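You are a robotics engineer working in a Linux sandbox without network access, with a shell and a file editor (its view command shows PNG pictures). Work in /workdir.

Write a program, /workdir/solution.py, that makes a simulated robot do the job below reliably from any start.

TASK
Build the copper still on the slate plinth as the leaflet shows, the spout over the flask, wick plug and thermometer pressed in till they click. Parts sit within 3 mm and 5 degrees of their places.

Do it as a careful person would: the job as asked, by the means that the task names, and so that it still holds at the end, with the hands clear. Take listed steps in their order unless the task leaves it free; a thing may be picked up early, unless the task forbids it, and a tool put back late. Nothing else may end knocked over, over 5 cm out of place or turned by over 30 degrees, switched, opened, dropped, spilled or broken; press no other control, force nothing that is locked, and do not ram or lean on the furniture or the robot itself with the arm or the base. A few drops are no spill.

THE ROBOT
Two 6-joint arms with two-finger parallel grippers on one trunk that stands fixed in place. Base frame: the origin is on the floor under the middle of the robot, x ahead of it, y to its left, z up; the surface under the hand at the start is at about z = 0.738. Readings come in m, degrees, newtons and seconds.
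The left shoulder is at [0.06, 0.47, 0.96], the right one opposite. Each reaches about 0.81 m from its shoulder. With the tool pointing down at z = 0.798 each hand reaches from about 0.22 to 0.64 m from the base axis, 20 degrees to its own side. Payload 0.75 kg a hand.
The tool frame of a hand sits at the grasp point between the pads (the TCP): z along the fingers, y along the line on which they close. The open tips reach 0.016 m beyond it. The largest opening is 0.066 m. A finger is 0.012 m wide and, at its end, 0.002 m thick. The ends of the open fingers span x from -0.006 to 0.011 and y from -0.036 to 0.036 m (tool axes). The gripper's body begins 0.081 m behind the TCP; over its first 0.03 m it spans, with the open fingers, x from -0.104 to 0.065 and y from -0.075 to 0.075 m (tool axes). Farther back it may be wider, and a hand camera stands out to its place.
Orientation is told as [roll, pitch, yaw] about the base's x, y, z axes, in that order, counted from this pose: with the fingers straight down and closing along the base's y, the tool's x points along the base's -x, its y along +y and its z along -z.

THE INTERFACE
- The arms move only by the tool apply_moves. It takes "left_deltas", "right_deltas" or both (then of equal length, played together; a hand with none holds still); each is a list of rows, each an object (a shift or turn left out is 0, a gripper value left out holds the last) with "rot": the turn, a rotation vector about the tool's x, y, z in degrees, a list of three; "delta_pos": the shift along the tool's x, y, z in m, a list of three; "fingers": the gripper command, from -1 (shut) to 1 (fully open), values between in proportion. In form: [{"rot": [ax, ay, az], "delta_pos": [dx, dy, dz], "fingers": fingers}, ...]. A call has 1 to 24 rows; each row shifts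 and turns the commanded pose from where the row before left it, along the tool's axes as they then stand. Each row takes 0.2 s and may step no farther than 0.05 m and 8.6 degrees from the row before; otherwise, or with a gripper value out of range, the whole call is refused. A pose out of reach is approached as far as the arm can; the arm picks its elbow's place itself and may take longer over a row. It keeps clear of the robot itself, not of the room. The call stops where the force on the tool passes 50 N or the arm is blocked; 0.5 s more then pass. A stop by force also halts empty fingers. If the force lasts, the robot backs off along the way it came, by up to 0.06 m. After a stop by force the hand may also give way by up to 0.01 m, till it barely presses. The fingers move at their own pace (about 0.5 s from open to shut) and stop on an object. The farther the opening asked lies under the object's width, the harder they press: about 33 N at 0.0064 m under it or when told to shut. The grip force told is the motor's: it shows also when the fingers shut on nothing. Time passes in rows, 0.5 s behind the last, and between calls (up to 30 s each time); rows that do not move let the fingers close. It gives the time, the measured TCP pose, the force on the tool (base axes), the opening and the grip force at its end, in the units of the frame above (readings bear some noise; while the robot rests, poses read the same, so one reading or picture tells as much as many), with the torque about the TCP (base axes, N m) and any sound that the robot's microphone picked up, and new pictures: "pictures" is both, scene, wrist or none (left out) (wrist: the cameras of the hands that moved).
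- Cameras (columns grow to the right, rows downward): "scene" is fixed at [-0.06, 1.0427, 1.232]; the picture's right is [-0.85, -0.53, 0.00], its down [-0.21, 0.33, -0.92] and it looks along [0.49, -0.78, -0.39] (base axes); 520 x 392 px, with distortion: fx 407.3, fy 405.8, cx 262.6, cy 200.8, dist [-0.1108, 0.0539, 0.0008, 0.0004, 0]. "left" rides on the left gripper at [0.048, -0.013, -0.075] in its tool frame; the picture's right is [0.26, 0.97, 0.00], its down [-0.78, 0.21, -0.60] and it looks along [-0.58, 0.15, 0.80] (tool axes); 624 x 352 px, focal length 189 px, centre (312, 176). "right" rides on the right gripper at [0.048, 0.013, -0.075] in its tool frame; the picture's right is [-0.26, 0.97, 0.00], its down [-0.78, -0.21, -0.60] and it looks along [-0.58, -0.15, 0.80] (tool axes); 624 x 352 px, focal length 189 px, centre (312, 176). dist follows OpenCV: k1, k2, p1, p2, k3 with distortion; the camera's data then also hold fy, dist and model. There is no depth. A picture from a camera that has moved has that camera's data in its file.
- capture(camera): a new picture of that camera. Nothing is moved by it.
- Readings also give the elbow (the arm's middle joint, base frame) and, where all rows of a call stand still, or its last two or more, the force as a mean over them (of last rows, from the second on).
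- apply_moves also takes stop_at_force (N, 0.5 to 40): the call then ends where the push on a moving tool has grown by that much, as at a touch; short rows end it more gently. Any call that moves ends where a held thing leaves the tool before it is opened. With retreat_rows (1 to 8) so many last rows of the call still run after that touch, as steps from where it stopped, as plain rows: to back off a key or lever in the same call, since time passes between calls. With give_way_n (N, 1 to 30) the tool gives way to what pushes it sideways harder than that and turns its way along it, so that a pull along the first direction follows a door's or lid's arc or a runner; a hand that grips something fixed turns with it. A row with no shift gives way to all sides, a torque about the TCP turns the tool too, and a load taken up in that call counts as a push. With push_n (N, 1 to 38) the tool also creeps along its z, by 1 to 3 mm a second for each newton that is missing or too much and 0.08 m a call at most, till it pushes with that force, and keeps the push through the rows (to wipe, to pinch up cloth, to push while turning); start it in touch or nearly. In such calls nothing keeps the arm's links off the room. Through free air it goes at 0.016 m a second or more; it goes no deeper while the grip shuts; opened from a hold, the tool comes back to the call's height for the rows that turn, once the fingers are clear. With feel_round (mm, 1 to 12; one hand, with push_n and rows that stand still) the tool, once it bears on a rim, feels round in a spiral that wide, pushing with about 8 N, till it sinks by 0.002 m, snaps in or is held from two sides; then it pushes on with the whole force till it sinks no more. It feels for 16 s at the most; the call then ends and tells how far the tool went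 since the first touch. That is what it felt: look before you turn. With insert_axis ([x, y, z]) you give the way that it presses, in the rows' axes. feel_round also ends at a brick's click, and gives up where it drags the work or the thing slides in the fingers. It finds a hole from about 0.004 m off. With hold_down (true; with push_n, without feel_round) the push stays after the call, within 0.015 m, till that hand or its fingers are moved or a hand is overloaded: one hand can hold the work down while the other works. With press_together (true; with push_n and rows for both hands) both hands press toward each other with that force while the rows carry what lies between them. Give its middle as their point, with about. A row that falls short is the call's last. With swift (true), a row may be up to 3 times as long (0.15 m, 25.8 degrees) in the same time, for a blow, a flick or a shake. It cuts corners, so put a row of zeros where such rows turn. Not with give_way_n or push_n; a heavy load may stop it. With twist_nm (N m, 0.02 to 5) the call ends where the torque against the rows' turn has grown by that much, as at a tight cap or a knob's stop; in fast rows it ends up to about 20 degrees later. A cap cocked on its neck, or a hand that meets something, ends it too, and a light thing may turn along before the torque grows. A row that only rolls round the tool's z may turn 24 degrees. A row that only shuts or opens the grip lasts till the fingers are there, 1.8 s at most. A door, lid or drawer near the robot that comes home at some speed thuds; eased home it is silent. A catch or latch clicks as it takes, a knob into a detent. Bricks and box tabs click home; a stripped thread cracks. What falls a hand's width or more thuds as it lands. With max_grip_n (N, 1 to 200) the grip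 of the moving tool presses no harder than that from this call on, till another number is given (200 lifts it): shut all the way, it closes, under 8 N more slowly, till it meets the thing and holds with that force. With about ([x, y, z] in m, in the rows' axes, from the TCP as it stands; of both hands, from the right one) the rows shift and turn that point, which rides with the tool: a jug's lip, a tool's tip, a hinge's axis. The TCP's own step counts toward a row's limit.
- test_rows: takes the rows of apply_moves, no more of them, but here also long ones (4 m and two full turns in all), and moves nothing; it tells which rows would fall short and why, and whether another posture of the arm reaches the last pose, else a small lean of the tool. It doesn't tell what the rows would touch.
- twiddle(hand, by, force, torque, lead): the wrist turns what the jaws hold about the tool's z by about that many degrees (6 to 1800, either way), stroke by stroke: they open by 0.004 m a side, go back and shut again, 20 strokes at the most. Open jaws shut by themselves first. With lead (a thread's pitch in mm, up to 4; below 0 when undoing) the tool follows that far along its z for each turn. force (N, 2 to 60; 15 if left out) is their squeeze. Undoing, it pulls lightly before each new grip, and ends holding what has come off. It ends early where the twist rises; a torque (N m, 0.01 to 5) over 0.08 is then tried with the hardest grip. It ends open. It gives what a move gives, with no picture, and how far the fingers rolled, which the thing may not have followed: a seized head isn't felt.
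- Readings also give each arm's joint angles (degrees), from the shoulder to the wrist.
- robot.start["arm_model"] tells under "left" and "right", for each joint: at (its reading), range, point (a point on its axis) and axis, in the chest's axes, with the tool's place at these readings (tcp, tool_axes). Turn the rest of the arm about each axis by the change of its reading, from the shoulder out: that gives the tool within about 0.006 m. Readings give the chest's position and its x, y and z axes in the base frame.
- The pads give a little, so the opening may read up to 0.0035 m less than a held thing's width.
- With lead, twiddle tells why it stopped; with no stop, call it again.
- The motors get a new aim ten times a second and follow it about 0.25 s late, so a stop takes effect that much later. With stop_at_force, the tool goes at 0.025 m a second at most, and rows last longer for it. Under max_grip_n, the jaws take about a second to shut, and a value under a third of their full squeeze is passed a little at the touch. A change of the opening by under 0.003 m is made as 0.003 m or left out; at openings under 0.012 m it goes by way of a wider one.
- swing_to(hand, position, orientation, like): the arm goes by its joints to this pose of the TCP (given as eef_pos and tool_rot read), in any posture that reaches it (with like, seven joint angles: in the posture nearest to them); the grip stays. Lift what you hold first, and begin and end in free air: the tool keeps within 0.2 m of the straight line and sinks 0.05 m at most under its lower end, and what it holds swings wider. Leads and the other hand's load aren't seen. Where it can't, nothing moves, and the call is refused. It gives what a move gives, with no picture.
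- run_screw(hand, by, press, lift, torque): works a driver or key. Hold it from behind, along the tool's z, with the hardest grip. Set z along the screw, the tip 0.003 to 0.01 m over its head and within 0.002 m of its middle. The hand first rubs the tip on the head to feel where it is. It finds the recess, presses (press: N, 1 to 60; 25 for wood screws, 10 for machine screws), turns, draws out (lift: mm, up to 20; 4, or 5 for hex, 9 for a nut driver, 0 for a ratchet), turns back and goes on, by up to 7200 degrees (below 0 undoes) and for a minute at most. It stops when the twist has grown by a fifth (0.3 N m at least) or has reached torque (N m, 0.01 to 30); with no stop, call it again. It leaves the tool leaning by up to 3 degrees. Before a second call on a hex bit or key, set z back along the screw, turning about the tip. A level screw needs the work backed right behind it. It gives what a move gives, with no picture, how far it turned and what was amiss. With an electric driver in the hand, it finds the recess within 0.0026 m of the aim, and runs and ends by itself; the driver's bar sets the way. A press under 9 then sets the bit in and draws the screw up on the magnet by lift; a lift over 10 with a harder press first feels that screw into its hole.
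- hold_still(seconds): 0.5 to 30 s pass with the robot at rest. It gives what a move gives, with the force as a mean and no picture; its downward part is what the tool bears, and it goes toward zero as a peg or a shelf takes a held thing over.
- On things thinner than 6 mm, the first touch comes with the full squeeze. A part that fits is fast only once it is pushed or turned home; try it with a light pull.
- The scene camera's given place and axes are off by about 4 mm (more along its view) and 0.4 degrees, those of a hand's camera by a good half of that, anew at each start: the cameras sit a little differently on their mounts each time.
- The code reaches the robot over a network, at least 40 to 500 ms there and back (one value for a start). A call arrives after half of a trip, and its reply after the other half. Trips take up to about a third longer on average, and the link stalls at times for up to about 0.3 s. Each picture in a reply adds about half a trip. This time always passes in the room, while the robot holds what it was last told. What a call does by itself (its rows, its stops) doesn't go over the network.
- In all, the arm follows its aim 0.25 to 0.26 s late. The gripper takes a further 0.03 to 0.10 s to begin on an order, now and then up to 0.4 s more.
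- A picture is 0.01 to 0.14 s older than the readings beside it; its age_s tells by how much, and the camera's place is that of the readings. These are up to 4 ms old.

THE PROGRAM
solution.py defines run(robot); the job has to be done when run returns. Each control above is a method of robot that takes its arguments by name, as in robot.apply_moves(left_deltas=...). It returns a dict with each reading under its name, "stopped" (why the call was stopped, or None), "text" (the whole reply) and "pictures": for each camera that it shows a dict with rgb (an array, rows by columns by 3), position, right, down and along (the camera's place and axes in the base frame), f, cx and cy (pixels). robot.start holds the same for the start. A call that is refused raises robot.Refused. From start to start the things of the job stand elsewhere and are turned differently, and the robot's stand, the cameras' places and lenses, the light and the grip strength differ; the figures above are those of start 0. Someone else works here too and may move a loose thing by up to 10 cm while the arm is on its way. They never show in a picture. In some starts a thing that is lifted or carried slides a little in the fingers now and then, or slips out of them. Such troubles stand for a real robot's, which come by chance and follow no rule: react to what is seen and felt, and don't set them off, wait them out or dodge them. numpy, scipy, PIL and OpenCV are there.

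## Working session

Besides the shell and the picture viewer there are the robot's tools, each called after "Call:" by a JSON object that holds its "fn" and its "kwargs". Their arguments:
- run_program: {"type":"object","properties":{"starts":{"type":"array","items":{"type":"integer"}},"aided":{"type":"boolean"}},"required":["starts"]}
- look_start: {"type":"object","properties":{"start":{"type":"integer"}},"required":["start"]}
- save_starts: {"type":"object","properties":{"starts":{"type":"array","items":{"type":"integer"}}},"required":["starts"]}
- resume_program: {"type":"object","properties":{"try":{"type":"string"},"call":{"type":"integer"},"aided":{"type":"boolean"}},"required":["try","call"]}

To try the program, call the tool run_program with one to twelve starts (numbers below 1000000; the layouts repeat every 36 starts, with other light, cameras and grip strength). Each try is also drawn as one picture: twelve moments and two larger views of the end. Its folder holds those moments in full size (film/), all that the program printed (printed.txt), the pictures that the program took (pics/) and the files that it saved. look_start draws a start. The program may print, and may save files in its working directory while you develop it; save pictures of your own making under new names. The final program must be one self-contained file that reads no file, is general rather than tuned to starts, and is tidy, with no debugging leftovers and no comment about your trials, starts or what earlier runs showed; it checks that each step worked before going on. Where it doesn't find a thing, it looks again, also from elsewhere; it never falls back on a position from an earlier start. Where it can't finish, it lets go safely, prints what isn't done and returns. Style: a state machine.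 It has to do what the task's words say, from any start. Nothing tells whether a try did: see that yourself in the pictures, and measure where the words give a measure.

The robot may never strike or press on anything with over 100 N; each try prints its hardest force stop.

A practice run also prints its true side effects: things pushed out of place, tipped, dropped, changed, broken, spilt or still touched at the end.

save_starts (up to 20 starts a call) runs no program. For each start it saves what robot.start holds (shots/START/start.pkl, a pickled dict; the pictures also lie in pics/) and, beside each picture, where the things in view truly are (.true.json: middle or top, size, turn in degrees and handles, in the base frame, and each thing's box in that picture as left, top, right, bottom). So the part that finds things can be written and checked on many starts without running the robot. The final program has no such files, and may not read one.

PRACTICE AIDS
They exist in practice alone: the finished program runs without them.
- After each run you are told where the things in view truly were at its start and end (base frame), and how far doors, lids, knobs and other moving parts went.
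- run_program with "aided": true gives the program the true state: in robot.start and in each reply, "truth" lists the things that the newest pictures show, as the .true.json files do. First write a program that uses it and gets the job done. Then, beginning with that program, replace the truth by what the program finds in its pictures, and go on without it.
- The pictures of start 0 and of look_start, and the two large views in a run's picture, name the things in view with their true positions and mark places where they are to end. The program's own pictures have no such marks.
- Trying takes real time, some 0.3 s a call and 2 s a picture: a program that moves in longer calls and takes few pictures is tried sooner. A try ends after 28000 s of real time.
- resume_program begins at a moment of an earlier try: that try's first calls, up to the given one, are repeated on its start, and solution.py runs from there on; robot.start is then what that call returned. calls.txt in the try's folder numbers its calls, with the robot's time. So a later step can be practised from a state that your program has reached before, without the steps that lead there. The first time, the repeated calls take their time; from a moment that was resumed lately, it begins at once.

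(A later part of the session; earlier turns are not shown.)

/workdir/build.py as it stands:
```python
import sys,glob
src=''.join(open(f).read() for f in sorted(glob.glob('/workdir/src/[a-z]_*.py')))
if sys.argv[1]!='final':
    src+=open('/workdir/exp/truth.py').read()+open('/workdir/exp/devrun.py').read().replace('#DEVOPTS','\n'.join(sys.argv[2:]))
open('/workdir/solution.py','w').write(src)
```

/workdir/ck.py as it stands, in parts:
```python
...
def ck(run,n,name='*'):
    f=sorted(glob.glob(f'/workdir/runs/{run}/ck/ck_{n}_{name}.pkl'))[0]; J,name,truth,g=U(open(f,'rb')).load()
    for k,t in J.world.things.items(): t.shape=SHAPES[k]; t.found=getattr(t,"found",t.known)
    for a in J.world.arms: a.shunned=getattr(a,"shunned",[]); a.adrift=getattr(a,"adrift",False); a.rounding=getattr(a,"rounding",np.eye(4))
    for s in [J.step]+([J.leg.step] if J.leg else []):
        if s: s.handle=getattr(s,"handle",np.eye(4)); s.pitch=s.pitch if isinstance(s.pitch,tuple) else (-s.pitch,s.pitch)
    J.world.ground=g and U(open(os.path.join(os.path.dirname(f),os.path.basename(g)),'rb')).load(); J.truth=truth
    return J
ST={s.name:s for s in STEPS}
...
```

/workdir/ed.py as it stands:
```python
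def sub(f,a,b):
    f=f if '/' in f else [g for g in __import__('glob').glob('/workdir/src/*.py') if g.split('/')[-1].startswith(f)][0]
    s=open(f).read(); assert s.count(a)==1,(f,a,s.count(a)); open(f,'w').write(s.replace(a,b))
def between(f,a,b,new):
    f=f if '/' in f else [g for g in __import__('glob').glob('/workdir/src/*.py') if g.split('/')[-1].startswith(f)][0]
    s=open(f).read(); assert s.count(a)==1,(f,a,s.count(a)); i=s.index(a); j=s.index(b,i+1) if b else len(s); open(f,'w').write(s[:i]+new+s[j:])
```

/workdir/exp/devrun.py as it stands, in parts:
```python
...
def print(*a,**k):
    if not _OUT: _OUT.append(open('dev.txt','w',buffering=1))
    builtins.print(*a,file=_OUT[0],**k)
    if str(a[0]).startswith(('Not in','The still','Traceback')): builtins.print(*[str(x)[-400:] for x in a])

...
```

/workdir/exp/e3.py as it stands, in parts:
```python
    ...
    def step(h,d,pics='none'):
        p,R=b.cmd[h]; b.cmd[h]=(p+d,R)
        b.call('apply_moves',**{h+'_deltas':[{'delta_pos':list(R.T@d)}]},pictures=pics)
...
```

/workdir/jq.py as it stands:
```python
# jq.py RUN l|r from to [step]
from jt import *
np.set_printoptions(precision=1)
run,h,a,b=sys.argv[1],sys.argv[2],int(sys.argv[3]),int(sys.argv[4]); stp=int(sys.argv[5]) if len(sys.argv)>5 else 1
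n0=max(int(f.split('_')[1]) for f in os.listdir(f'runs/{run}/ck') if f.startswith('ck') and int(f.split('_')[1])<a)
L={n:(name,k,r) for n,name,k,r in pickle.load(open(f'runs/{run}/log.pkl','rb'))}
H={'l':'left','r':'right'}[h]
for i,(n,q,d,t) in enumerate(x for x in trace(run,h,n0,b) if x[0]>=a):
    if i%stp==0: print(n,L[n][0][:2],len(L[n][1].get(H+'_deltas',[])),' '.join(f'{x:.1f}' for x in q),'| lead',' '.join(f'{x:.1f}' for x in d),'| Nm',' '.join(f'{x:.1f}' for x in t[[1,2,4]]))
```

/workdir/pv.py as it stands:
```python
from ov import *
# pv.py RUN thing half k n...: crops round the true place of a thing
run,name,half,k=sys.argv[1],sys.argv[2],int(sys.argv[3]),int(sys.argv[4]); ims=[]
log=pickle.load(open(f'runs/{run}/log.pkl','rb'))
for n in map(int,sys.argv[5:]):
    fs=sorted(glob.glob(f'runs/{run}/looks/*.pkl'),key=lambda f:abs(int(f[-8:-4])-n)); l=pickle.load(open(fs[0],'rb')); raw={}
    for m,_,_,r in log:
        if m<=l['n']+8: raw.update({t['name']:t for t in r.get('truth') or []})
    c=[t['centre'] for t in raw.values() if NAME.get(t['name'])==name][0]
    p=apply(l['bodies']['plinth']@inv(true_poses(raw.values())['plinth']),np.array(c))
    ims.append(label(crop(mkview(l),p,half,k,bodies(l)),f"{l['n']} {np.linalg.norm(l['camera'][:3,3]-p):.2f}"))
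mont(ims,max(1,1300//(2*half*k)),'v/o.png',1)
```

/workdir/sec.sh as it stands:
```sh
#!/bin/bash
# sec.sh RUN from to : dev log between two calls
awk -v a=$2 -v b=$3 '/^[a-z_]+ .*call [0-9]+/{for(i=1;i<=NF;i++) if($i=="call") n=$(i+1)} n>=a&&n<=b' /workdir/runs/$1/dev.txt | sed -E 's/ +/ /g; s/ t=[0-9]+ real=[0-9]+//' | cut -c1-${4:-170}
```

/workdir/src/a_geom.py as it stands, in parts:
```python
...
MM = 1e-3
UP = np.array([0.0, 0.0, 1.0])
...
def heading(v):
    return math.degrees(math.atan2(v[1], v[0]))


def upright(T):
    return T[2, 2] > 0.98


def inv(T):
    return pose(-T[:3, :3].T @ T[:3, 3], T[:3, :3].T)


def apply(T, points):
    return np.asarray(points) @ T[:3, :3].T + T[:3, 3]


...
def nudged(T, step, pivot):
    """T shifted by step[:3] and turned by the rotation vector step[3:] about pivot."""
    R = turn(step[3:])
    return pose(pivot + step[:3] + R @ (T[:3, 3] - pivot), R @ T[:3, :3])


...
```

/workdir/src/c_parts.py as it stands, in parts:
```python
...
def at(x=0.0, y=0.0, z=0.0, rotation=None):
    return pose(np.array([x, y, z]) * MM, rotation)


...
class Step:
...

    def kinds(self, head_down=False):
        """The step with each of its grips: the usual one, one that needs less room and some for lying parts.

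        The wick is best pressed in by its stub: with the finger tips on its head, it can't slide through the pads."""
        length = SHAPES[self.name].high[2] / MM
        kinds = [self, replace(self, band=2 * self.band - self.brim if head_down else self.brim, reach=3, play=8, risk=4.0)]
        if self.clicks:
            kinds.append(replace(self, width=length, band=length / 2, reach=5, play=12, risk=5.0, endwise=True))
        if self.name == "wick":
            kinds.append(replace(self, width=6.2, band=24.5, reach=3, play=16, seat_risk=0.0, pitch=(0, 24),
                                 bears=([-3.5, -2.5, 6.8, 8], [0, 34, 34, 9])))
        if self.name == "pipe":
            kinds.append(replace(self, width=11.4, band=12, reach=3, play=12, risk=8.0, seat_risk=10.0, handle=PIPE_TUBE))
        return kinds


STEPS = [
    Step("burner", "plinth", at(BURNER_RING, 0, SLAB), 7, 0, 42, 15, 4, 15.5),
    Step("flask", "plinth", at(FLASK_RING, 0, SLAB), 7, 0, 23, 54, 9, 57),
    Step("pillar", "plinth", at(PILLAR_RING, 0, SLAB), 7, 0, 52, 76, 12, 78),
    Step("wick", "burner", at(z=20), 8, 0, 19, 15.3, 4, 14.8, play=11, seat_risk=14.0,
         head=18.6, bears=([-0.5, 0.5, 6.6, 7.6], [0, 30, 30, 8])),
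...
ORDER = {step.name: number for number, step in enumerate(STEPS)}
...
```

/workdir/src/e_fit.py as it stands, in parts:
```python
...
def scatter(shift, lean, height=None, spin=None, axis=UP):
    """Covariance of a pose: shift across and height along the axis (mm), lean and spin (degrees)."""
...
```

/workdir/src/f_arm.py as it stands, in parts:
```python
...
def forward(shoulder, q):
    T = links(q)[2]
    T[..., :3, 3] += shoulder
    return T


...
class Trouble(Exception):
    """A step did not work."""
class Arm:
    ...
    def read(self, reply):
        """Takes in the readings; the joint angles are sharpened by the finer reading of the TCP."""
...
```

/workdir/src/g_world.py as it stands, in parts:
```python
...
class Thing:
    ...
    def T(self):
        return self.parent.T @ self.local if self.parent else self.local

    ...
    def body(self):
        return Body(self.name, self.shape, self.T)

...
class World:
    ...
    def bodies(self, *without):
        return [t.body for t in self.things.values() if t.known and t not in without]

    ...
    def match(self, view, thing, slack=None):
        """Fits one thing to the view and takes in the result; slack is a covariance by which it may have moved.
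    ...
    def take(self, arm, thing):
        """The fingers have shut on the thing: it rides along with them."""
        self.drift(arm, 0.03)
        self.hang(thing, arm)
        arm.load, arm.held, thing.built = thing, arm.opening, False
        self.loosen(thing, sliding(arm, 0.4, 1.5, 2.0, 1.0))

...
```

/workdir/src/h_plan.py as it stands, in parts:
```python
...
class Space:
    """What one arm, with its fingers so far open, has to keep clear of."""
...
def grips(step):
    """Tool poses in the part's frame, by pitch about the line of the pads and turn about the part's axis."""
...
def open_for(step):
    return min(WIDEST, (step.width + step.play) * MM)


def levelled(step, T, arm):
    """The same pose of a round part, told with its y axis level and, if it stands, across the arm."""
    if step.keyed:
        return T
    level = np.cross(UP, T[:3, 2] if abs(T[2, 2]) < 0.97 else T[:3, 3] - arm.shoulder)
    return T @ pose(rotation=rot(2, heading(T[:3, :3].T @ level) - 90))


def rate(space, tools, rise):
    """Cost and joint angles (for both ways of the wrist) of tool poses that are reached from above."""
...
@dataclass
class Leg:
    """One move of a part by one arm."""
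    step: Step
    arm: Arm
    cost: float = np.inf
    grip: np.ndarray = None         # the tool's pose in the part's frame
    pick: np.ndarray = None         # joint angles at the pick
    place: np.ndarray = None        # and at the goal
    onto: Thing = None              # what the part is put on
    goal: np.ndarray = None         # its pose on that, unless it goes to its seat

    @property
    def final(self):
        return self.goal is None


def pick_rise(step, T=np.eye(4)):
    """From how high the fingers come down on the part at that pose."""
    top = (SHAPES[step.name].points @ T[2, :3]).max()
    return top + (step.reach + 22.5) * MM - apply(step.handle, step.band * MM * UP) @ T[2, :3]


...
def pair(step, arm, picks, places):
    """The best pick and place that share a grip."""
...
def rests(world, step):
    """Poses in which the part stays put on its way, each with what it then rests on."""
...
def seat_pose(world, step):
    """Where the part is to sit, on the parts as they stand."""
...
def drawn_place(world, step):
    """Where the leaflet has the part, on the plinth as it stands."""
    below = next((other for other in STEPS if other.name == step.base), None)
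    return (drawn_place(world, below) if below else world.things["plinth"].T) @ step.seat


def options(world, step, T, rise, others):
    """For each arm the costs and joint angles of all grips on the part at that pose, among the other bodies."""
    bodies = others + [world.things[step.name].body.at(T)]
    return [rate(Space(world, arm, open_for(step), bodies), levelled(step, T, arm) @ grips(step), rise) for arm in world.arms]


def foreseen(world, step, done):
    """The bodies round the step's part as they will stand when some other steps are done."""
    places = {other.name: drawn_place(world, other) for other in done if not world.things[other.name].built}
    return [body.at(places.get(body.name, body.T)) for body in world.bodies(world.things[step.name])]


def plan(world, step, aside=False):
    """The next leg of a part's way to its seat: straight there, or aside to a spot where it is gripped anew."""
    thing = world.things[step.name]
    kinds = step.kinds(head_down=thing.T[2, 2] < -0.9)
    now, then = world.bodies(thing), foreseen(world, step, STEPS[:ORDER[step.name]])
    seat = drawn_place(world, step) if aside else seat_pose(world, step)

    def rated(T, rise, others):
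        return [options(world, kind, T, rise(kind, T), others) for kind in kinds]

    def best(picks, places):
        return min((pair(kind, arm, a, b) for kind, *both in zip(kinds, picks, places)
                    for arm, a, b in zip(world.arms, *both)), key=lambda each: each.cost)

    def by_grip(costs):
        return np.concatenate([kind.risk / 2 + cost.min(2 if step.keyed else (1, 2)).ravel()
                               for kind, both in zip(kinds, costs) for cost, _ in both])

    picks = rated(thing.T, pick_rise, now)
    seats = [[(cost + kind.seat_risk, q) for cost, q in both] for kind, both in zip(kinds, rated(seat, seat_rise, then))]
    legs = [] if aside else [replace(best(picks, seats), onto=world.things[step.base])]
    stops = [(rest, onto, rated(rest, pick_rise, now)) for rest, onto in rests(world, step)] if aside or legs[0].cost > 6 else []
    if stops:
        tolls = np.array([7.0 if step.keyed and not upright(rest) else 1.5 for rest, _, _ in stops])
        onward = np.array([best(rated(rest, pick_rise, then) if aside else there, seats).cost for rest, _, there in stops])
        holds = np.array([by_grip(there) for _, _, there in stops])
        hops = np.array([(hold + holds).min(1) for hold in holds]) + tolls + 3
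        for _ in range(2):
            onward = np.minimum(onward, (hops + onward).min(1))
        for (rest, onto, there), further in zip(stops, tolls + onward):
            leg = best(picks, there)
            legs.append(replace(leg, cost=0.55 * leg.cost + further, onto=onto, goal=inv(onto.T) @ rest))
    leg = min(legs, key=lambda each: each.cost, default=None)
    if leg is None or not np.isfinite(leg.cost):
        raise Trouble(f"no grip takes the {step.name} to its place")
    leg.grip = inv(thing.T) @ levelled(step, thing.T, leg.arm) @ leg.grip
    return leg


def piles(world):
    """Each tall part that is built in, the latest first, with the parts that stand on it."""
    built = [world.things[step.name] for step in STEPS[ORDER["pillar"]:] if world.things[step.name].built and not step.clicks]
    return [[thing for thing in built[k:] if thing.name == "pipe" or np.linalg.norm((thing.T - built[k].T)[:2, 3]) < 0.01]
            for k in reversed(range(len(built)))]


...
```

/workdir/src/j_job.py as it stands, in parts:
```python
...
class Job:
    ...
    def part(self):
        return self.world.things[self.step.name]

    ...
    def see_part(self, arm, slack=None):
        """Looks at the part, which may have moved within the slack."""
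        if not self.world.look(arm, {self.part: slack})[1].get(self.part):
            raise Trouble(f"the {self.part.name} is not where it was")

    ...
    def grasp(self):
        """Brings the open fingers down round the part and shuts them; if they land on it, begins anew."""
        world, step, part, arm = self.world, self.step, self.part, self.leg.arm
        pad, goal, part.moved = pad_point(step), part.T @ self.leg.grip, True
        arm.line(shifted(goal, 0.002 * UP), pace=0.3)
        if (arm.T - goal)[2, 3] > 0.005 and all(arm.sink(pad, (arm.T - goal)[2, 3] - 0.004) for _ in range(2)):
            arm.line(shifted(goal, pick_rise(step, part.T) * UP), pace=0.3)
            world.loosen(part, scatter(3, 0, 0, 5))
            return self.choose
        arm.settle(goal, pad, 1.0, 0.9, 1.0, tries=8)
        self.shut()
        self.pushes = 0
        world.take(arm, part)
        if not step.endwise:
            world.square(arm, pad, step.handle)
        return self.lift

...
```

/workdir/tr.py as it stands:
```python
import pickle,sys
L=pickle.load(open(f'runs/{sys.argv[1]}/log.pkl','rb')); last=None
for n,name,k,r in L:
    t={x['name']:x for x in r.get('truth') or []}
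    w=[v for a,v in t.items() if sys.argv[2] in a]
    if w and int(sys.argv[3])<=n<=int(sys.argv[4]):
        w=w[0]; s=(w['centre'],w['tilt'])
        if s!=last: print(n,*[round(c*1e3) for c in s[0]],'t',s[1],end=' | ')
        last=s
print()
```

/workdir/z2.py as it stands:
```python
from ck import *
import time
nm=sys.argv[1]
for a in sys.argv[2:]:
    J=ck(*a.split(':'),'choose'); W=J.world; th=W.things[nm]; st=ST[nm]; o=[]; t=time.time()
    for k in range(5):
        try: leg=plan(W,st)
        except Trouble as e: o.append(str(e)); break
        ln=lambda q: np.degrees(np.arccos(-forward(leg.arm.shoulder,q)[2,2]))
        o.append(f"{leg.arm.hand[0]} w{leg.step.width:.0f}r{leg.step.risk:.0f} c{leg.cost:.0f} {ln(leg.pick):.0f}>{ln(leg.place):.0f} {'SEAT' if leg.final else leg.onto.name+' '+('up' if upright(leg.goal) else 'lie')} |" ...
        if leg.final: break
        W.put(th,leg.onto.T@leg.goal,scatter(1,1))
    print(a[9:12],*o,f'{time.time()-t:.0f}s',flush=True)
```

```bash
cd /workdir; ./ds.sh $(ls runs | grep ^082); python wr.py wick 082 | cut -c1-300;  python wr.py thermometer 082 | cut -c1-300
```

```text
== 082_start255
surv@8 no-boil no-siev no-wick insp@52 | plin@58R>tc6 | plin@90R>tc1 | burn@119L>tc3 | burn@150Rc1 | flas@199Rc4 | pill@254Rc2 | wick@299R>tc6 | wick@333Rc2 snap388 t2 s1.0 p1.0 e0.5 push@393 | stov@419Rc2 | boil@470Lc4 | siev@528Rc1 | colu@586Lc4 | dome@639Lc4 | cool@689Rc5 | coil@744Rc3 t0 s1.4 p2.4 e1.8 | pipe@813Rc3 | ther@874Rc2 t1 s0.7z5 p2.9 e2.1 push@926 snap948 t0 s0.7 p2.9 e1.9 <The still is built.> <VERDICT sieve 2.3 z0.0 t0 y0; coil 2.4 z0.8 t0 y0; pipe 2.9 z0.5 t0 y0; thermometer 2.9 z0.5 t0 y0;>
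== 082_start324
surv@8 ?cool no-pipe no-wick insp@52 | burn@60Lc1 | flas@109Rc1 | pill@155Lc1 | wick@207R>tc6 | wick@243Lc1 snap292 push@297 | stov@318Lc2 | boil@377Lc1 | siev@437Lc1 | colu@482Lc1 | dome@546Lc1 | cool@600Lc3 | cool@607Lc3 | coil@663Rc3 | pipe@734Rc10 thud752 <TROUBLE 752 lift the right arm fell short (the pipe left the tool)> surv@756 no-pipe insp@803 <TROUBLE 810 choose no grip takes the pipe to its place> surv@810 <TROUBLE 856 choose no grip takes the pipe to its place> surv@856 <TROUBLE 900 choose no grip takes the pipe to its place> <Not in place: pipe, thermometer> <VERDICT pipe 419.9 z-178.6 t94 y10; thermometer 289.9 z-259.5 t0 y-0;>
== 082_start327
surv@8 no-boil no-dome no-wick insp@52 | plin@58R>tc6 | plin@93R>tc1 | burn@120L>tc3 | burn@149Rc1 | flas@196Rc4 t0 s2.1 p2.1 e0.6 | pill@250Rc2 | wick@297R>tc6 | wick@332Rc2 snap388 push@393 | stov@413Rc2 | boil@465Lc4 t0 s1.0 p2.3 e1.0 | siev@523Rc1 | colu@578Lc4 | dome@634Lc4 | cool@686Rc5 | coil@744Rc3 t0 s1.0 p2.1 e2.3 | coil@809Rc2 | pipe@879Rc3 | ther@931Rc2 t0 s0.8z5 p0.6 e0.6 push@986 snap1007 <The still is built.> <VERDICT>
== 082_start329
surv@8 no-ther no-wick insp@52 insp@58 | burn@65Lc2 stray burner [ 6.3 3.8 -0.3] 1 t0 s1.8 p1.8 e3.3 | burn@119Lc2 | flas@166Rc1 | pill@219Rc1 | wick@267R>tc7 | wick@301Lc3 snap364 t1 s0.0 p0.9 e1.0 push@369 | stov@391Lc3 | boil@445Lc2 | siev@496Lc2 | colu@544Lc2 | dome@599Lc3 | cool@656Rc6 | coil@711Rc1 | pipe@776Rc6 t0 s0.7 p1.4 e2.0 | ther@843Rc3 t2 s0.7z5 p0.2 e0.7 push@896 snap918 <The still is built.> <VERDICT>
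== 082_start331
surv@8 no-wick insp@52 | burn@59Rc2 | flas@108R>tc3 | flas@141Lc1 | pill@204Lc1 | wick@257R>tc12 stray wick [ 1.2 0.7 -2.8] 1 | wick@298L>tc6 | wick@326Rc2 stray wick [0.1 0.3 2.5] 8 t10 s5.0z4 p4.7 e0.4 push@393 snap418 stray wick [-2.7 1.1 1.5] 6 push@426 stray wick [-2.5 1.1 1.2] 5 push@448 stray wick [-2. 1.1 0.2] 6 | stov@471Lc6 | boil@523Lc3 | siev@583Lc3 | colu@631Lc3 | dome@680Lc3 | cool@727Rc5 | coil@783Rc3 retr@830 retr@845 | pipe@897Rc5 <TROUBLE 911 lift the pipe has swung between the fingers> put_@911 <TROUBLE 913 carry the pipe has swung between the fingers> put_@913 retr@941 stray pipe [-0.5 2.9 0.9] 1 surv@967 | pipe@1011Rc3 | ther@1064Rc1 t0 s0.4z5 p1.1 e1.7 push@1116 snap1144 <The still is built.> <VERDICT>
082 255 lean8 9t1:-3 8t3:1 7t3:5-7 6t6:10 6t7:11-11 6t2:13 6t1:14 5t3:16 5t4:16 4t4:19-25 -0t3:22 |-0t2 |-0t2 |-0t2
082 324 lean2 8t3:1 7t3:4 6t3:5-9 4t5:12-15 3t2:15-19 -0t0:17 |-0t0 |-0t0 |-0t0
082 327 lean8 8t2:2-4 7t2:8 6t2:13-16 5t2:17-16 5t1:18-19 4t1:20-25 -0t0:25 |-0t0 |-0t0 |-0t0
082 329 lean23 8t0:0-0 8t1:-2 7t1:--4 8t0:-3 7t1:3 8t1:2 7t1:3-4 6t1:6 5t1:10-12 4t1:12 4t0:13-19 4t1:20-22 1t1:20 |-0t1 |1t1 |1t1
082 331 lean14 8t1:2-4 7t1:6 6t1:11-10 6t2:11 6t4:10-15 5t8:16 4t10:17-24 4t11:24-26 3t12:35-29 3t13:34-38 |3t13 |4t10 |4t10
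082 255 lean27 10t1:-1 9t1:5-6 8t1:10 5t2:8-14 |5t2 |5t1 |5t1
082 327 lean26 11t1:-0 10t1:-7 9t1:3 6t1:11 5t0:12-13 |5t0 |5t0 |5t0
082 329 lean56 11t1:--2 10t1:1-4 9t1:7 8t1:8 6t1:10-12 |7t1 |5t2 |5t2
082 331 lean25 10t1:-4 8t1:11 8t0:12 5t0:13-13 |5t0 |5t0 |5t0
```

```bash
cd /workdir && cat > z.py <<'E'
import glob,re
for f in sorted(glob.glob('runs/0[3-8]*/dev.txt')):
    st=None;o=[]
    L=open(f).read().split('\n')
    if not L[0].startswith('begin'): continue
    for l in L:
        if re.match(r'^[a-z_]+ .*call \d+',l): st=l.split()
        if l.startswith('TROUBLE') and ('left the tool' in l or 'swung' in l): o.append(f"{st[1][:4]}:{st[0]}{l.split()[1]}{'(sw)' if 'swung' in l else ''}")
    print(f.split('/')[1].replace('_start',' '),*o,end=' | ')
E
python z.py; echo; ./sec.sh 082_start324 734 756 200; python tr.py 082_start324 "swan neck pipe" 740 760; python jq.py 082_start324 r 748 753;  python tr.py 081_start317 "swan neck pipe" 1060 1075; python tr.py 081_start314 "swan neck pipe" 790 802; python tr.py 082_start331 "swan neck pipe" 900 920
```

```text
030 104 | 030 80 | 030 88 | 030 91 pill:lift242 | 030 93 ther:press1158 | 031 104 plin:tow109 | 031 80 | 031 81 | 031 86 | 031 93 stov:lift543 dome:carry879 | 036 87 plin:tow166 | 036 90 cool:carry660 | 036 92 plin:tow133 cool:carry759 | 036 94 | 036 95 | 037 101 | 037 96 | 037 97 | 037 98 | 037 99 | 039 102 | 039 106 | 039 107 | 039 126 siev:carry446 | 039 130 | 041 113 | 041 124 | 041 127 | 041 129 | 041 140 | 045 183 | 046 136 | 046 147 boil:lift438 coil:lift766 pipe:lift885 | 046 151 | 046 158 | 046 208 boil:lift555 cool:lift963 | 049 209 boil:heave538 | 049 210 | 049 211 burn:carry76 | 049 212 | 049 213 | 056 214 | 056 215 | 056 216 wick:align358(sw) | 056 217 boil:carry77 | 056 218 | 060 213 | 060 216 |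 060 219 | 060 220 | 060 221 | 061 232 | 061 235 | 061 237 | 061 244 | 061 248 pill:lift254 | 065 222 | 065 223 | 065 224 | 065 225 | 065 226 pipe:lift799 | 077 227 | 077 228 | 077 229 | 077 230 wick:carry296 | 077 231 | 078 257 | 078 268 colu:lift726(sw) colu:carry729(sw) colu:carry731(sw) colu:carry733(sw) colu:carry815(sw) colu:carry818(sw) colu:carry820(sw) colu:carry822(sw) colu:carry915(sw) colu:carry918(sw) colu:carry920(sw) colu:carry922(sw) | 078 271 | 078 273 | 078 284 | 080 255 | 080 259 | 080 280 | 080 304 | 080 309 | 081 255 wick:carry614 | 081 311 | 081 314 pipe:lift797 | 081 317 stov:carry454 stov:lift522 pipe:lift1069 | 081 320 plin:tow106 plin:tow171 | 082 255 | 082 324 pipe:lift752 | 082 327 | 082 329 | 082 331 pipe:lift911(sw) pipe:carry913(sw) | 
choose coil call 734
approach pipe call 734 right onto=dome risk=0 cost=9.7 q=[ 21. 59. 65. 92. 48. -117.]
 travel l 1 -> [ -1. -46. 125. 0. 71. -1.] off [-1.1 -0.7 -0.2 0.2 0.6 -1. ]
 travel r 2 -> [ 21. 55. 65. 90. 48. -113.] off [ 0.1 0.1 -0.7 -0.1 -0.3 0.4]
 look 741 r 0.4s pipe(0.61,212,3) pipe(0.69,211,2) | err vs plin [-1. -1.8 0.6] tilt 0.2/[0]
poise pipe call 741
 look 743 r 0.2s pipe(0.73,233,4) | err vs plin [-0.7 -1.1 0.6] tilt 0.2/[0]
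 settle 3x [-0.3 0.6 0.3] [-0.3 -0. -0.2]
 look 747 r 0.2s pipe(0.75,218,1) | err vs plin [-0.6 -1.2 0.6] tilt 0.1/[0]
grasp pipe call 747
 settle 1x [-0.1 0.7 0.2] [ 0.5 -0.1 0.4]
lift pipe call 750
 STOPPED 752 stopped in row 1 (right hand): the held thing left the tool; the commanded pose is now the measured one []
 SOUND 752 ['heard: thud']
TROUBLE 752 lift the right arm fell short (the pipe left the tool)
recover pipe call 752
survey pipe call 756
 travel r 1 -> [ 1. -47. 124. 0. 70. 0.] off [ 0.5 -1.7 -0.6 0.5 0.3 0.3]
 travel l 1 -> [ -9. -28. 136. -1. 72. 6.] off [-0.3 -0.4 -0. -0.6 0.6 -0. ]
 travel l 1 -> [ -8. 1. 108. 0. 71. 7.] off [ 0.3 0.6 -1.2 0. 0.1 0.3]
 travel l 1 -> [-8. 18. 86. -0. 66. 7.] off [ 0.3 0. 0.3 -0.1 -0. 0.7]
 travel l 1 -> [-30. 28. 70. -0. 67. -15.] off [-0.2 0.4 -0.4 -0.1 0.2 0.4]
 travel l 1 -> [-45. 37. 58. -0. 57. -30.] off [-0.2 -0. -0. -0.1 0.1 0.2]
 travel l 2 -> [-55. 33. 62. -0. 73. -40.] off [ 0.2 0.5 0.1 -0.3 0.1 0.2]
 travel l 1 -> [-39. 13. 80. -0. 86. -24.] off [ 0.9 -0.2 0. -0. -0.2 0.2]
 travel l 1 -> [-65. 22. 80. -0. 72. -49.] off [-0.5 0.4 -0.4 -0.2 -0. -0.1]
 travel l 1 -> [-57. 3. 106. 0. 71. -41.] off [ 0.1 -0.6 0.3 0.1 -0.1 0.2]
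 travel l 1 -> [-41. -15. 125. 0. 69. -26.] off [-0.1 -0.3 -0.1 0. -0.1 -0.2]
 travel l 1 -> [ -2. -46. 125. 1. 70. -1.] off [-1.6 -0.7 0.3 0.9 0.3 -1.5]
 travel r 1 -> [ 9. -27. 135. 0. 72. -6.] off [-0.4 -0.5 0.1 0.1 0. -0.3]
 travel r 1 -> [ 9. 1. 109. 0. 71. -6.] off [-0.1 0.2 0.5 0.1 -0.1 -0.2]
 travel r 1 -> [ 9. 18. 85. -0. 67. -6.] off [ 0.2 0.2 0.1 -0.1 0.2 0.1]
 travel r 1 -> [30. 28. 69. 0. 67. 14.] off [ 0.1 -0.1 0.3 0.4 -0.2 -0.6]
 travel r 1 -> [46. 39. 55. -0. 58. 31.] off [ 0.5 0.5 -0.6 -0. 0.2 0.6]
 travel r 1 -> [54. 34. 62. -0. 73. 39.] off [-0.5 0.9 0.8 -0. -0.7 -0.4]
 travel r 1 -> [39. 16. 87. -0. 77. 24.] off [-0.7 0.2 -1. -0.1 0.6 -0.1]
 travel r 1 -> [64. 21. 80. 0. 73. 49.] off [ 0.1 -0.2 0.6 0.1 -0.5 -0.2]
 travel r 1 -> [ 56. 3. 105. 0. 72. 41.] off [ 0.1 -0.4 0.1 0.1 0.3 0.1]
 travel r 1 -> [ 41. -15. 124. 0. 70. 26.] off [ 0.3 -0.6 -0.2 0. 0.2 0.6]
 travel r 1 -> [ 0. -46. 126. -0. 70. 0.] off [ 0.3 -1.2 0.9 -0.3 0.2 0.2]
740 630 -150 790 t 0 | 751 638 -137 798 t 11 | 752 689 -87 746 t 94 | 
748 ap 3 20.9 56.9 67.7 94.7 47.5 -121.1 | lead 0.0 -0.4 -0.7 0.2 -0.0 -0.1 | Nm -0.6 0.2 0.7
749 ap 3 20.9 57.0 67.7 94.3 47.0 -121.2 | lead 0.0 -1.5 -0.3 0.4 0.0 -0.2 | Nm 0.8 0.2 -0.3
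750 ap 1 20.9 57.0 67.6 94.3 46.9 -121.2 | lead 0.0 -1.5 -0.3 0.4 0.0 -0.2 | Nm -0.3 -0.4 -0.0
751 ap 10 20.9 52.9 68.7 91.6 46.9 -117.4 | lead -0.0 -2.3 -0.2 0.2 -0.0 0.2 | Nm 1.5 -0.4 -0.9
752 ap 1 20.9 52.9 68.7 91.6 46.9 -117.4 | lead -0.0 -2.3 -0.2 0.2 -0.0 0.2 | Nm -0.6 -0.4 -0.1
753 sw 0 20.9 52.9 68.9 91.6 46.9 -117.6 | lead 0.0 -1.4 -0.1 0.0 -0.0 0.2 | Nm 0.1 -0.6 -0.5
1060 552 -433 797 t 0 | 1067 552 -434 797 t 0 | 1068 550 -423 807 t 14 | 1069 527 -428 761 t 94 | 
790 604 -344 788 t 0 | 796 604 -345 788 t 0 | 797 605 -341 794 t 5 | 
900 507 -338 798 t 0 | 909 508 -338 798 t 0 | 910 523 -326 812 t 19 | 911 535 -318 809 t 30 | 912 555 -276 817 t 31 | 914 571 -281 875 t 3 | 915 573 -283 834 t 4 | 920 572 -281 827 t 2 | 
```

```bash
cd /workdir && cat > z.py <<'E'
from ck import *
import re
for f in sorted(glob.glob('runs/0[4-8]*/dev.txt')):
    run=f.split('/')[1]; L=open(f).read().split('\n')
    if not L[0].startswith('begin') or not os.path.exists(f'runs/{run}/log.pkl'): continue
    ns=[int(l.split()[3]) for l in L if l.startswith('lift pipe')]
    if not ns: continue
    log={m:(k,r) for m,_,k,r in pickle.load(open(f'runs/{run}/log.pkl','rb'))}
    for n in ns:
        try: J=ck(run,n,'lift')
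        except Exception as e: continue
        a=J.leg.arm; G=inv(J.part.T)@a.T; h=a.hand
        if not upright(J.part.T): continue
        def tr(m,nm='swan neck pipe'):
            x=[t for t in log[m][1].get('truth') or [] if t['name']==nm]; return x[0] if x else None
        t=[tr(m) for m in (n,n+1,n+2)]
        dp=(np.array(log[n+1][1][h+'_eef_pos'])-log[n][1][h+'_eef_pos'])@J.part.T[:3,:3]*1e3
        print(run[:3],run[9:],f"y{heading(G[:3,1]):4.0f} z",G[:3,2].round(1),'w',[round(log[m][1][h+'_grip_width']*1e3,1) for m in (n,n+1,n+2)],'F',log[n][1][h+'_finger_force'],'t',[x and x['tilt'] for x in t],'d',dp.round(0))
E
python z.py | sed -E 's/ +/ /g; s/, /,/g'
```

```text
041 113 y-150 z [-0.4 0.7 -0.6] w [17.4,17.4,17.4] F 31.0 t [0,1,1] d [ 1. 1. 36.]
041 124 y -30 z [-0.3 -0.5 -0.8] w [17.1,17.1,17.1] F 26.0 t [0,0,0] d [ 0. -1. 31.]
041 127 y 165 z [ 0.1 0.2 -1. ] w [17.0,17.0,17.0] F 25.7 t [0,0,0] d [-1. 0. 34.]
041 129 y 135 z [-0.6 -0.6 -0.6] w [16.8,16.8,16.8] F 32.8 t [0,0,0] d [-1. 1. 34.]
041 140 y -30 z [-0.4 -0.6 -0.7] w [17.3,17.3,17.3] F 32.9 t [0,0,0] d [ 0. -0. 31.]
046 136 y-165 z [-0.1 0.2 -1. ] w [17.0,17.0,17.0] F 26.0 t [0,0,0] d [ 0. -0. 28.]
046 136 y -30 z [-0.3 -0.5 -0.8] w [17.3,17.3,17.3] F 25.8 t [6,6,6] d [-2. -1. 29.]
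046 147 y 165 z [ 0.1 0.4 -0.9] w [16.8,0.0,0.0] F 33.2 t [0,0,0] d [ 0. 2. 35.]
046 147 y 165 z [ 0.1 0.4 -0.9] w [16.8,16.8,16.8] F 33.1 t [0,1,1] d [-1. -3. 20.]
046 158 y-180 z [ 0. -0. -1.] w [17.1,17.1,17.1] F 33.2 t [0,0,0] d [ 0. -1. 29.]
046 208 y-165 z [-0.1 0.2 -1. ] w [17.0,17.0,17.0] F 32.3 t [0,1,1] d [ 1. -2. 26.]
046 208 y -30 z [-0.3 -0.5 -0.8] w [17.0,17.0,17.0] F 32.6 t [6,6,6] d [-3. 0. 29.]
049 209 y 165 z [ 0.1 0.4 -0.9] w [16.7,16.7,16.7] F 32.8 t [0,0,0] d [-1. -0. 33.]
049 211 y-112 z [-0.9 0.3 -0.4] w [17.2,17.2,17.2] F 21.3 t [0,2,2] d [ 2. -3. 11.]
049 212 y -30 z [-0.4 -0.6 -0.7] w [17.0,17.0,17.0] F 32.8 t [0,0,0] d [-0. -1. 32.]
056 215 y-135 z [-0.5 0.5 -0.7] w [16.8,16.8,16.8] F 28.5 t [0,1,1] d [ 0. 2. 36.]
056 217 y-135 z [-0.3 0.3 -0.9] w [17.1,17.1,17.1] F 33.1 t [0,1,1] d [ 0. -4. 29.]
056 218 y 150 z [ 0.2 0.4 -0.9] w [17.3,17.3,17.3] F 25.2 t [0,0,0] d [-1. -0. 30.]
060 213 y-165 z [-0.2 0.8 -0.6] w [17.0,17.0,17.0] F 33.1 t [0,1,1] d [-0. 1. 35.]
060 216 y-121 z [-0.8 0.5 -0.4] w [17.3,17.3,17.3] F 21.0 t [0,1,1] d [ 0. -2. 29.]
060 219 y 165 z [ 0.1 0.4 -0.9] w [16.8,16.8,16.8] F 33.1 t [0,0,0] d [-1. 1. 33.]
060 220 y-112 z [-0.5 0.2 -0.8] w [17.0,17.0,17.0] F 31.6 t [0,0,0] d [ 1. 0. 32.]
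060 221 y-150 z [-0.4 0.7 -0.6] w [17.3,17.3,17.3] F 31.7 t [0,1,0] d [ 0. -0. 37.]
061 235 y 165 z [ 0.1 0.2 -1. ] w [16.6,16.6,16.6] F 32.9 t [0,0,0] d [-0. -1. 33.]
061 237 y -45 z [-0.6 -0.6 -0.6] w [17.2,17.2,17.2] F 32.8 t [0,0,0] d [-0. -1. 34.]
061 244 y-165 z [-0.1 0.2 -1. ] w [17.0,17.0,17.0] F 33.3 t [0,1,0] d [-0. 0. 29.]
061 244 y -30 z [-0.3 -0.5 -0.8] w [17.4,17.4,17.3] F 32.5 t [6,6,6] d [-3. -0. 29.]
061 248 y 150 z [-0.3 -0.6 -0.7] w [17.5,17.5,17.5] F 27.9 t [0,1,1] d [-0. 0. 30.]
065 223 y 60 z [ 0.4 -0.2 -0.9] w [17.1,17.1,17.1] F 25.5 t [0,1,1] d [ 0. -1. 28.]
065 224 y-135 z [-0.4 0.4 -0.8] w [16.6,16.6,16.6] F 33.4 t [0,0,0] d [ 1. -0. 34.]
065 225 y -30 z [ 0.2 0.4 -0.9] w [17.5,17.5,17.5] F 20.0 t [0,1,1] d [ 1. -1. 31.]
065 226 y-120 z [-0.5 0.3 -0.8] w [17.2,0.0,0.0] F 32.3 t [0,0,0] d [ 0. -2. 18.]
065 226 y-120 z [-0.5 0.3 -0.8] w [17.2,17.2,17.2] F 33.5 t [0,1,1] d [-0. -2. 18.]
065 226 y 150 z [-0.5 -0.8 -0.4] w [17.2,17.2,17.2] F 32.7 t [6,5,5] d [ 1. -1. 28.]
077 227 y-150 z [-0.2 0.4 -0.9] w [17.0,17.0,17.0] F 30.7 t [0,0,0] d [ 0. 0. 31.]
077 228 y-135 z [-0.4 0.4 -0.8] w [17.1,17.1,17.1] F 24.7 t [0,1,1] d [ 0. -3. 26.]
077 229 y-135 z [-0.4 0.4 -0.8] w [16.7,16.7,16.7] F 31.0 t [0,0,0] d [ 1. 2. 33.]
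077 230 y 180 z [ 0. 0. -1.] w [17.0,17.0,17.0] F 30.0 t [0,0,0] d [-0. 0. 30.]
077 231 y-180 z [-0. 0.2 -1. ] w [17.3,17.3,17.3] F 23.6 t [0,0,0] d [-1. 1. 32.]
077 231 y -30 z [-0.3 -0.5 -0.8] w [17.3,17.3,17.3] F 24.3 t [6,7,7] d [-5. 0. 32.]
078 257 y-150 z [-0.4 0.7 -0.6] w [17.4,17.4,17.4] F 33.2 t [0,1,1] d [-1. 1. 39.]
078 257 y 150 z [ 0.3 0.5 -0.8] w [17.4,17.4,17.4] F 33.4 t [0,1,1] d [-1. -1. 33.]
078 271 y 165 z [ 0.1 0.2 -1. ] w [16.5,16.5,16.5] F 33.0 t [0,0,0] d [-0. -2. 34.]
078 273 y -45 z [-0.6 -0.6 -0.6] w [17.0,17.0,17.0] F 32.8 t [0,0,0] d [ 0. 0. 30.]
078 284 y -30 z [-0.4 -0.6 -0.7] w [17.5,17.5,17.5] F 25.1 t [0,0,0] d [-0. -1. 32.]
080 255 y 165 z [ 0.1 0.4 -0.9] w [16.9,16.9,16.9] F 23.8 t [0,0,0] d [-0. -0. 34.]
080 259 y 180 z [-0. -0.5 -0.9] w [17.5,17.5,17.5] F 21.3 t [0,1,1] d [-0. -0. 25.]
080 280 y-165 z [-0.1 0.2 -1. ] w [16.7,16.7,16.7] F 32.5 t [0,0,0] d [-1. 1. 31.]
080 280 y -30 z [-0.3 -0.5 -0.8] w [17.2,17.2,17.2] F 33.0 t [6,6,6] d [-4. -0. 32.]
080 304 y -30 z [-0.3 -0.5 -0.8] w [17.0,17.0,17.0] F 32.3 t [0,0,0] d [ 0. 0. 29.]
080 309 y -60 z [-0.8 -0.4 -0.5] w [17.0,17.0,17.0] F 32.8 t [0,0,0] d [ 0. 1. 32.]
081 311 y-120 z [-0.7 0.4 -0.6] w [17.3,17.3,17.3] F 33.0 t [0,0,0] d [ 0. -0. 31.]
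081 314 y 180 z [ 0. 0.4 -0.9] w [17.0,0.0,0.0] F 33.1 t [0,5,5] d [-1. 1. 32.]
081 314 y-180 z [-0. 0.4 -0.9] w [17.0,17.0,17.0] F 32.9 t [5,5,5] d [-2. -1. 24.]
081 317 y 165 z [ 0.1 0.4 -0.9] w [16.8,19.6,0.0] F 29.1 t [0,14,94] d [-1. -1. 33.]
081 320 y -30 z [-0.4 -0.6 -0.7] w [16.8,16.8,16.8] F 33.3 t [0,0,0] d [-1. -0. 27.]
082 255 y 165 z [ 0.1 0.4 -0.9] w [16.9,16.9,16.9] F 24.2 t [0,0,0] d [-2. -0. 33.]
082 324 y-120 z [-0.8 0.5 -0.3] w [17.0,18.2,0.0] F 21.9 t [0,11,94] d [-1. -0. 34.]
082 327 y 165 z [ 0.1 0.4 -0.9] w [17.0,17.0,17.0] F 21.2 t [0,0,0] d [-0. -1. 33.]
082 329 y-150 z [-0.4 0.7 -0.6] w [17.3,17.3,17.3] F 32.8 t [0,1,1] d [ 0. -0. 38.]
082 331 y 60 z [ 0.3 -0.2 -0.9] w [17.3,17.5,17.0] F 33.0 t [0,19,30] d [ 1. -2. 28.]
082 331 y 30 z [ 0.2 -0.4 -0.9] w [17.3,17.3,17.3] F 33.3 t [6,8,8] d [-4. -2. 18.]
```

```bash
cd /workdir && cat > z.py <<'E'
from ck import *
J=ck('082_start324',810,'choose'); W=J.world; p=W.things['pipe']; st=ST['pipe']; a=W.arms[1]
for pt in [(0,0,76),(63,0,62),(105,0,50),(120,0,28),(120,0,5)]:
    x=apply(p.T,np.array(pt)*MM); print(pt,x.round(3),np.linalg.norm((x-a.shoulder)[:2]).round(3))
print(a.bias.round(1),W.floor)
k=st.kinds()[-1]
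for kk in (k,replace(k,band=35),replace(k,band=54),replace(k,band=27,handle=at(120))):
    print([np.round(c.min(),1) for c,_ in options(W,kk,p.T,pick_rise(kk,p.T),W.bodies(p))])
E
python z.py; python pv.py 082_start324 pipe 130 2 805 807 810 747
```

```text
(0, 0, 76) [ 0.64 -0.04  0.74] 0.723
(63, 0, 62) [ 0.67 -0.1   0.74] 0.718
(105, 0, 50) [ 0.69 -0.14  0.74] 0.72
(120, 0, 28) [ 0.72 -0.14  0.74] 0.739
(120, 0, 5) [ 0.74 -0.14  0.74] 0.762
[ 0.1  0.4 -0.5 -0.3 -0.2  2.5] 0.7347997240493435
[np.float64(inf), np.float64(inf)]
[np.float64(inf), np.float64(inf)]
[np.float64(inf), np.float64(inf)]
[np.float64(inf), np.float64(inf)]
```

```bash
cd /workdir && grep -n "def nudged" -A5 src/a_geom.py; grep -n "options(" src/*.py | cut -c1-150; cat > e.py <<'E'
from ed import *
sub('h_',"    goal: np.ndarray = None         # its pose on that, unless it goes to its seat\n","    goal: np.ndarray = None         # its pose on that, unless it goes to its seat\n    skew: float = 0.0               # by how much the fingers stand off square as they shut\n") if 'class Leg' in open('src/h_plan.py').read() else None
between('h_',"def options(","def foreseen(",'''def options(world, step, T, rise, others, skew=0.0):
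    """For each arm the costs and joint angles of all grips on the part at that pose, among the other bodies."""
    bodies = others + [world.things[step.name].body.at(T)]
    T = nudged(T, np.r_[0, 0, 0, math.radians(skew) * UP], apply(T, step.gripped_at))
    return [rate(Space(world, arm, open_for(step), bodies), levelled(step, T, arm) @ grips(step), rise) for arm in world.arms]


''')
between('h_',"def plan(world","def piles(",'''def plan(world, step, aside=False):
    """The next leg of a part's way to its seat: straight there, or aside to a spot where it is gripped anew."""
    thing = world.things[step.name]
    kinds = step.kinds(head_down=thing.T[2, 2] < -0.9)
    now, then = world.bodies(thing), foreseen(world, step, STEPS[:ORDER[step.name]])
    seat = drawn_place(world, step) if aside else seat_pose(world, step)

    def rated(T, rise, others, skew=0.0):
        return [options(world, kind, T, rise(kind, T), others, skew) for kind in kinds]

    def best(picks, places):
        return min((pair(kind, arm, a, b) for kind, *both in zip(kinds, picks, places)
                    for arm, a, b in zip(world.arms, *both)), key=lambda each: each.cost)

    def by_grip(costs):
        return np.concatenate([kind.risk / 2 + cost.min(2 if step.keyed else (1, 2)).ravel()
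                               for kind, both in zip(kinds, costs) for cost, _ in both])

    for skew in (0, 12, -12, 24, -24, 36, -36):
        picks = rated(thing.T, pick_rise, now, skew)
        if np.isfinite(by_grip(picks)).any():
            break
    seats = [[(cost + kind.seat_risk, q) for cost, q in both] for kind, both in zip(kinds, rated(seat, seat_rise, then))]
    legs = [] if aside or skew else [replace(best(picks, seats), onto=world.things[step.base])]
    stops = [] if legs and legs[0].cost < 6 else [(rest, onto, rated(rest, pick_rise, now)) for rest, onto in rests(world, step)]
    if stops:
        tolls = np.array([7.0 if step.keyed and not upright(rest) else 1.5 for rest, _, _ in stops])
        onward = np.array([best(rated(rest, pick_rise, then) if aside else there, seats).cost for rest, _, there in stops])
        holds = np.array([by_grip(there) for _, _, there in stops])
        hops = np.array([(hold + holds).min(1) for hold in holds]) + tolls + 3
        for _ in range(2):
            onward = np.minimum(onward, (hops + onward).min(1))
        for (rest, onto, there), further in zip(stops, tolls + onward):
            leg = best(picks, there)
            legs.append(replace(leg, cost=0.55 * leg.cost + further, onto=onto, goal=inv(onto.T) @ rest))
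    leg = min(legs, key=lambda each: each.cost, default=None)
    if leg is None or not np.isfinite(leg.cost):
        raise Trouble(f"no grip takes the {step.name} to its place")
    return replace(leg, grip=inv(thing.T) @ forward(leg.arm.shoulder, leg.pick), skew=skew)


''')
sub('h_',"apply(step.handle, step.band * MM * UP) @ T[2, :3]","step.gripped_at @ T[2, :3]")
sub('c_',"""    def kinds(self""","""    @property
    def gripped_at(self):
        return apply(self.handle, self.band * MM * UP)

    def kinds(self""")
sub('j_',"""        self.pushes = 0
        world.take(arm, part)
        if not step.endwise:""","""        self.pushes = 0
        if self.leg.skew:
            self.see_part(arm, scatter(8, 0.5, 0.5, 12))
        world.take(arm, part)
        if not (step.endwise or self.leg.skew):""")
E
python e.py; grep -n "class Leg" -A14 src/*.py | cut -c1-140; grep -n "pair(\|\.grip\b" src/h_plan.py | cut -c1-160; python build.py dev; python z2.py pipe 082_start324:810
```

```text
97:def nudged(T, step, pivot):
98-    """T shifted by step[:3] and turned by the rotation vector step[3:] about pivot."""
99-    R = turn(step[3:])
100-    return pose(pivot + step[:3] + R @ (T[:3, 3] - pivot), R @ T[:3, :3])
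101-
102-
src/h_plan.py:248:def options(world, step, T, rise, others):
src/h_plan.py:268:        return [options(world, kind, T, rise(kind, T), others) for kind in kinds]
src/h_plan.py:310:                           for cost, _ in options(world, kind, world.things[kind.name].T, pick_rise(kind), others)))
src/h_plan.py:153:class Leg:
src/h_plan.py-154-    """One move of a part by one arm."""
src/h_plan.py-155-    step: Step
src/h_plan.py-156-    arm: Arm
src/h_plan.py-157-    cost: float = np.inf
src/h_plan.py-158-    grip: np.ndarray = None         # the tool's pose in the part's frame
src/h_plan.py-159-    pick: np.ndarray = None         # joint angles at the pick
src/h_plan.py-160-    place: np.ndarray = None        # and at the goal
src/h_plan.py-161-    onto: Thing = None              # what the part is put on
src/h_plan.py-162-    goal: np.ndarray = None         # its pose on that, unless it goes to its seat
src/h_plan.py-163-    skew: float = 0.0               # by how much the fingers stand off square as they shut
src/h_plan.py-164-
src/h_plan.py-165-    @property
src/h_plan.py-166-    def final(self):
src/h_plan.py-167-        return self.goal is None
180:def pair(step, arm, picks, places):
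273:        return min((pair(kind, arm, a, b) for kind, *both in zip(kinds, picks, places)
382:            leg = pair(tow, arm, pick, rate(space, goal @ tow.seat @ grips(tow), pick_rise(tow)))
384:                return replace(leg, grip=tow.seat @ leg.grip, onto=world.table, goal=inv(world.table.T) @ goal)
324 no grip takes the pipe to its place 22s
```

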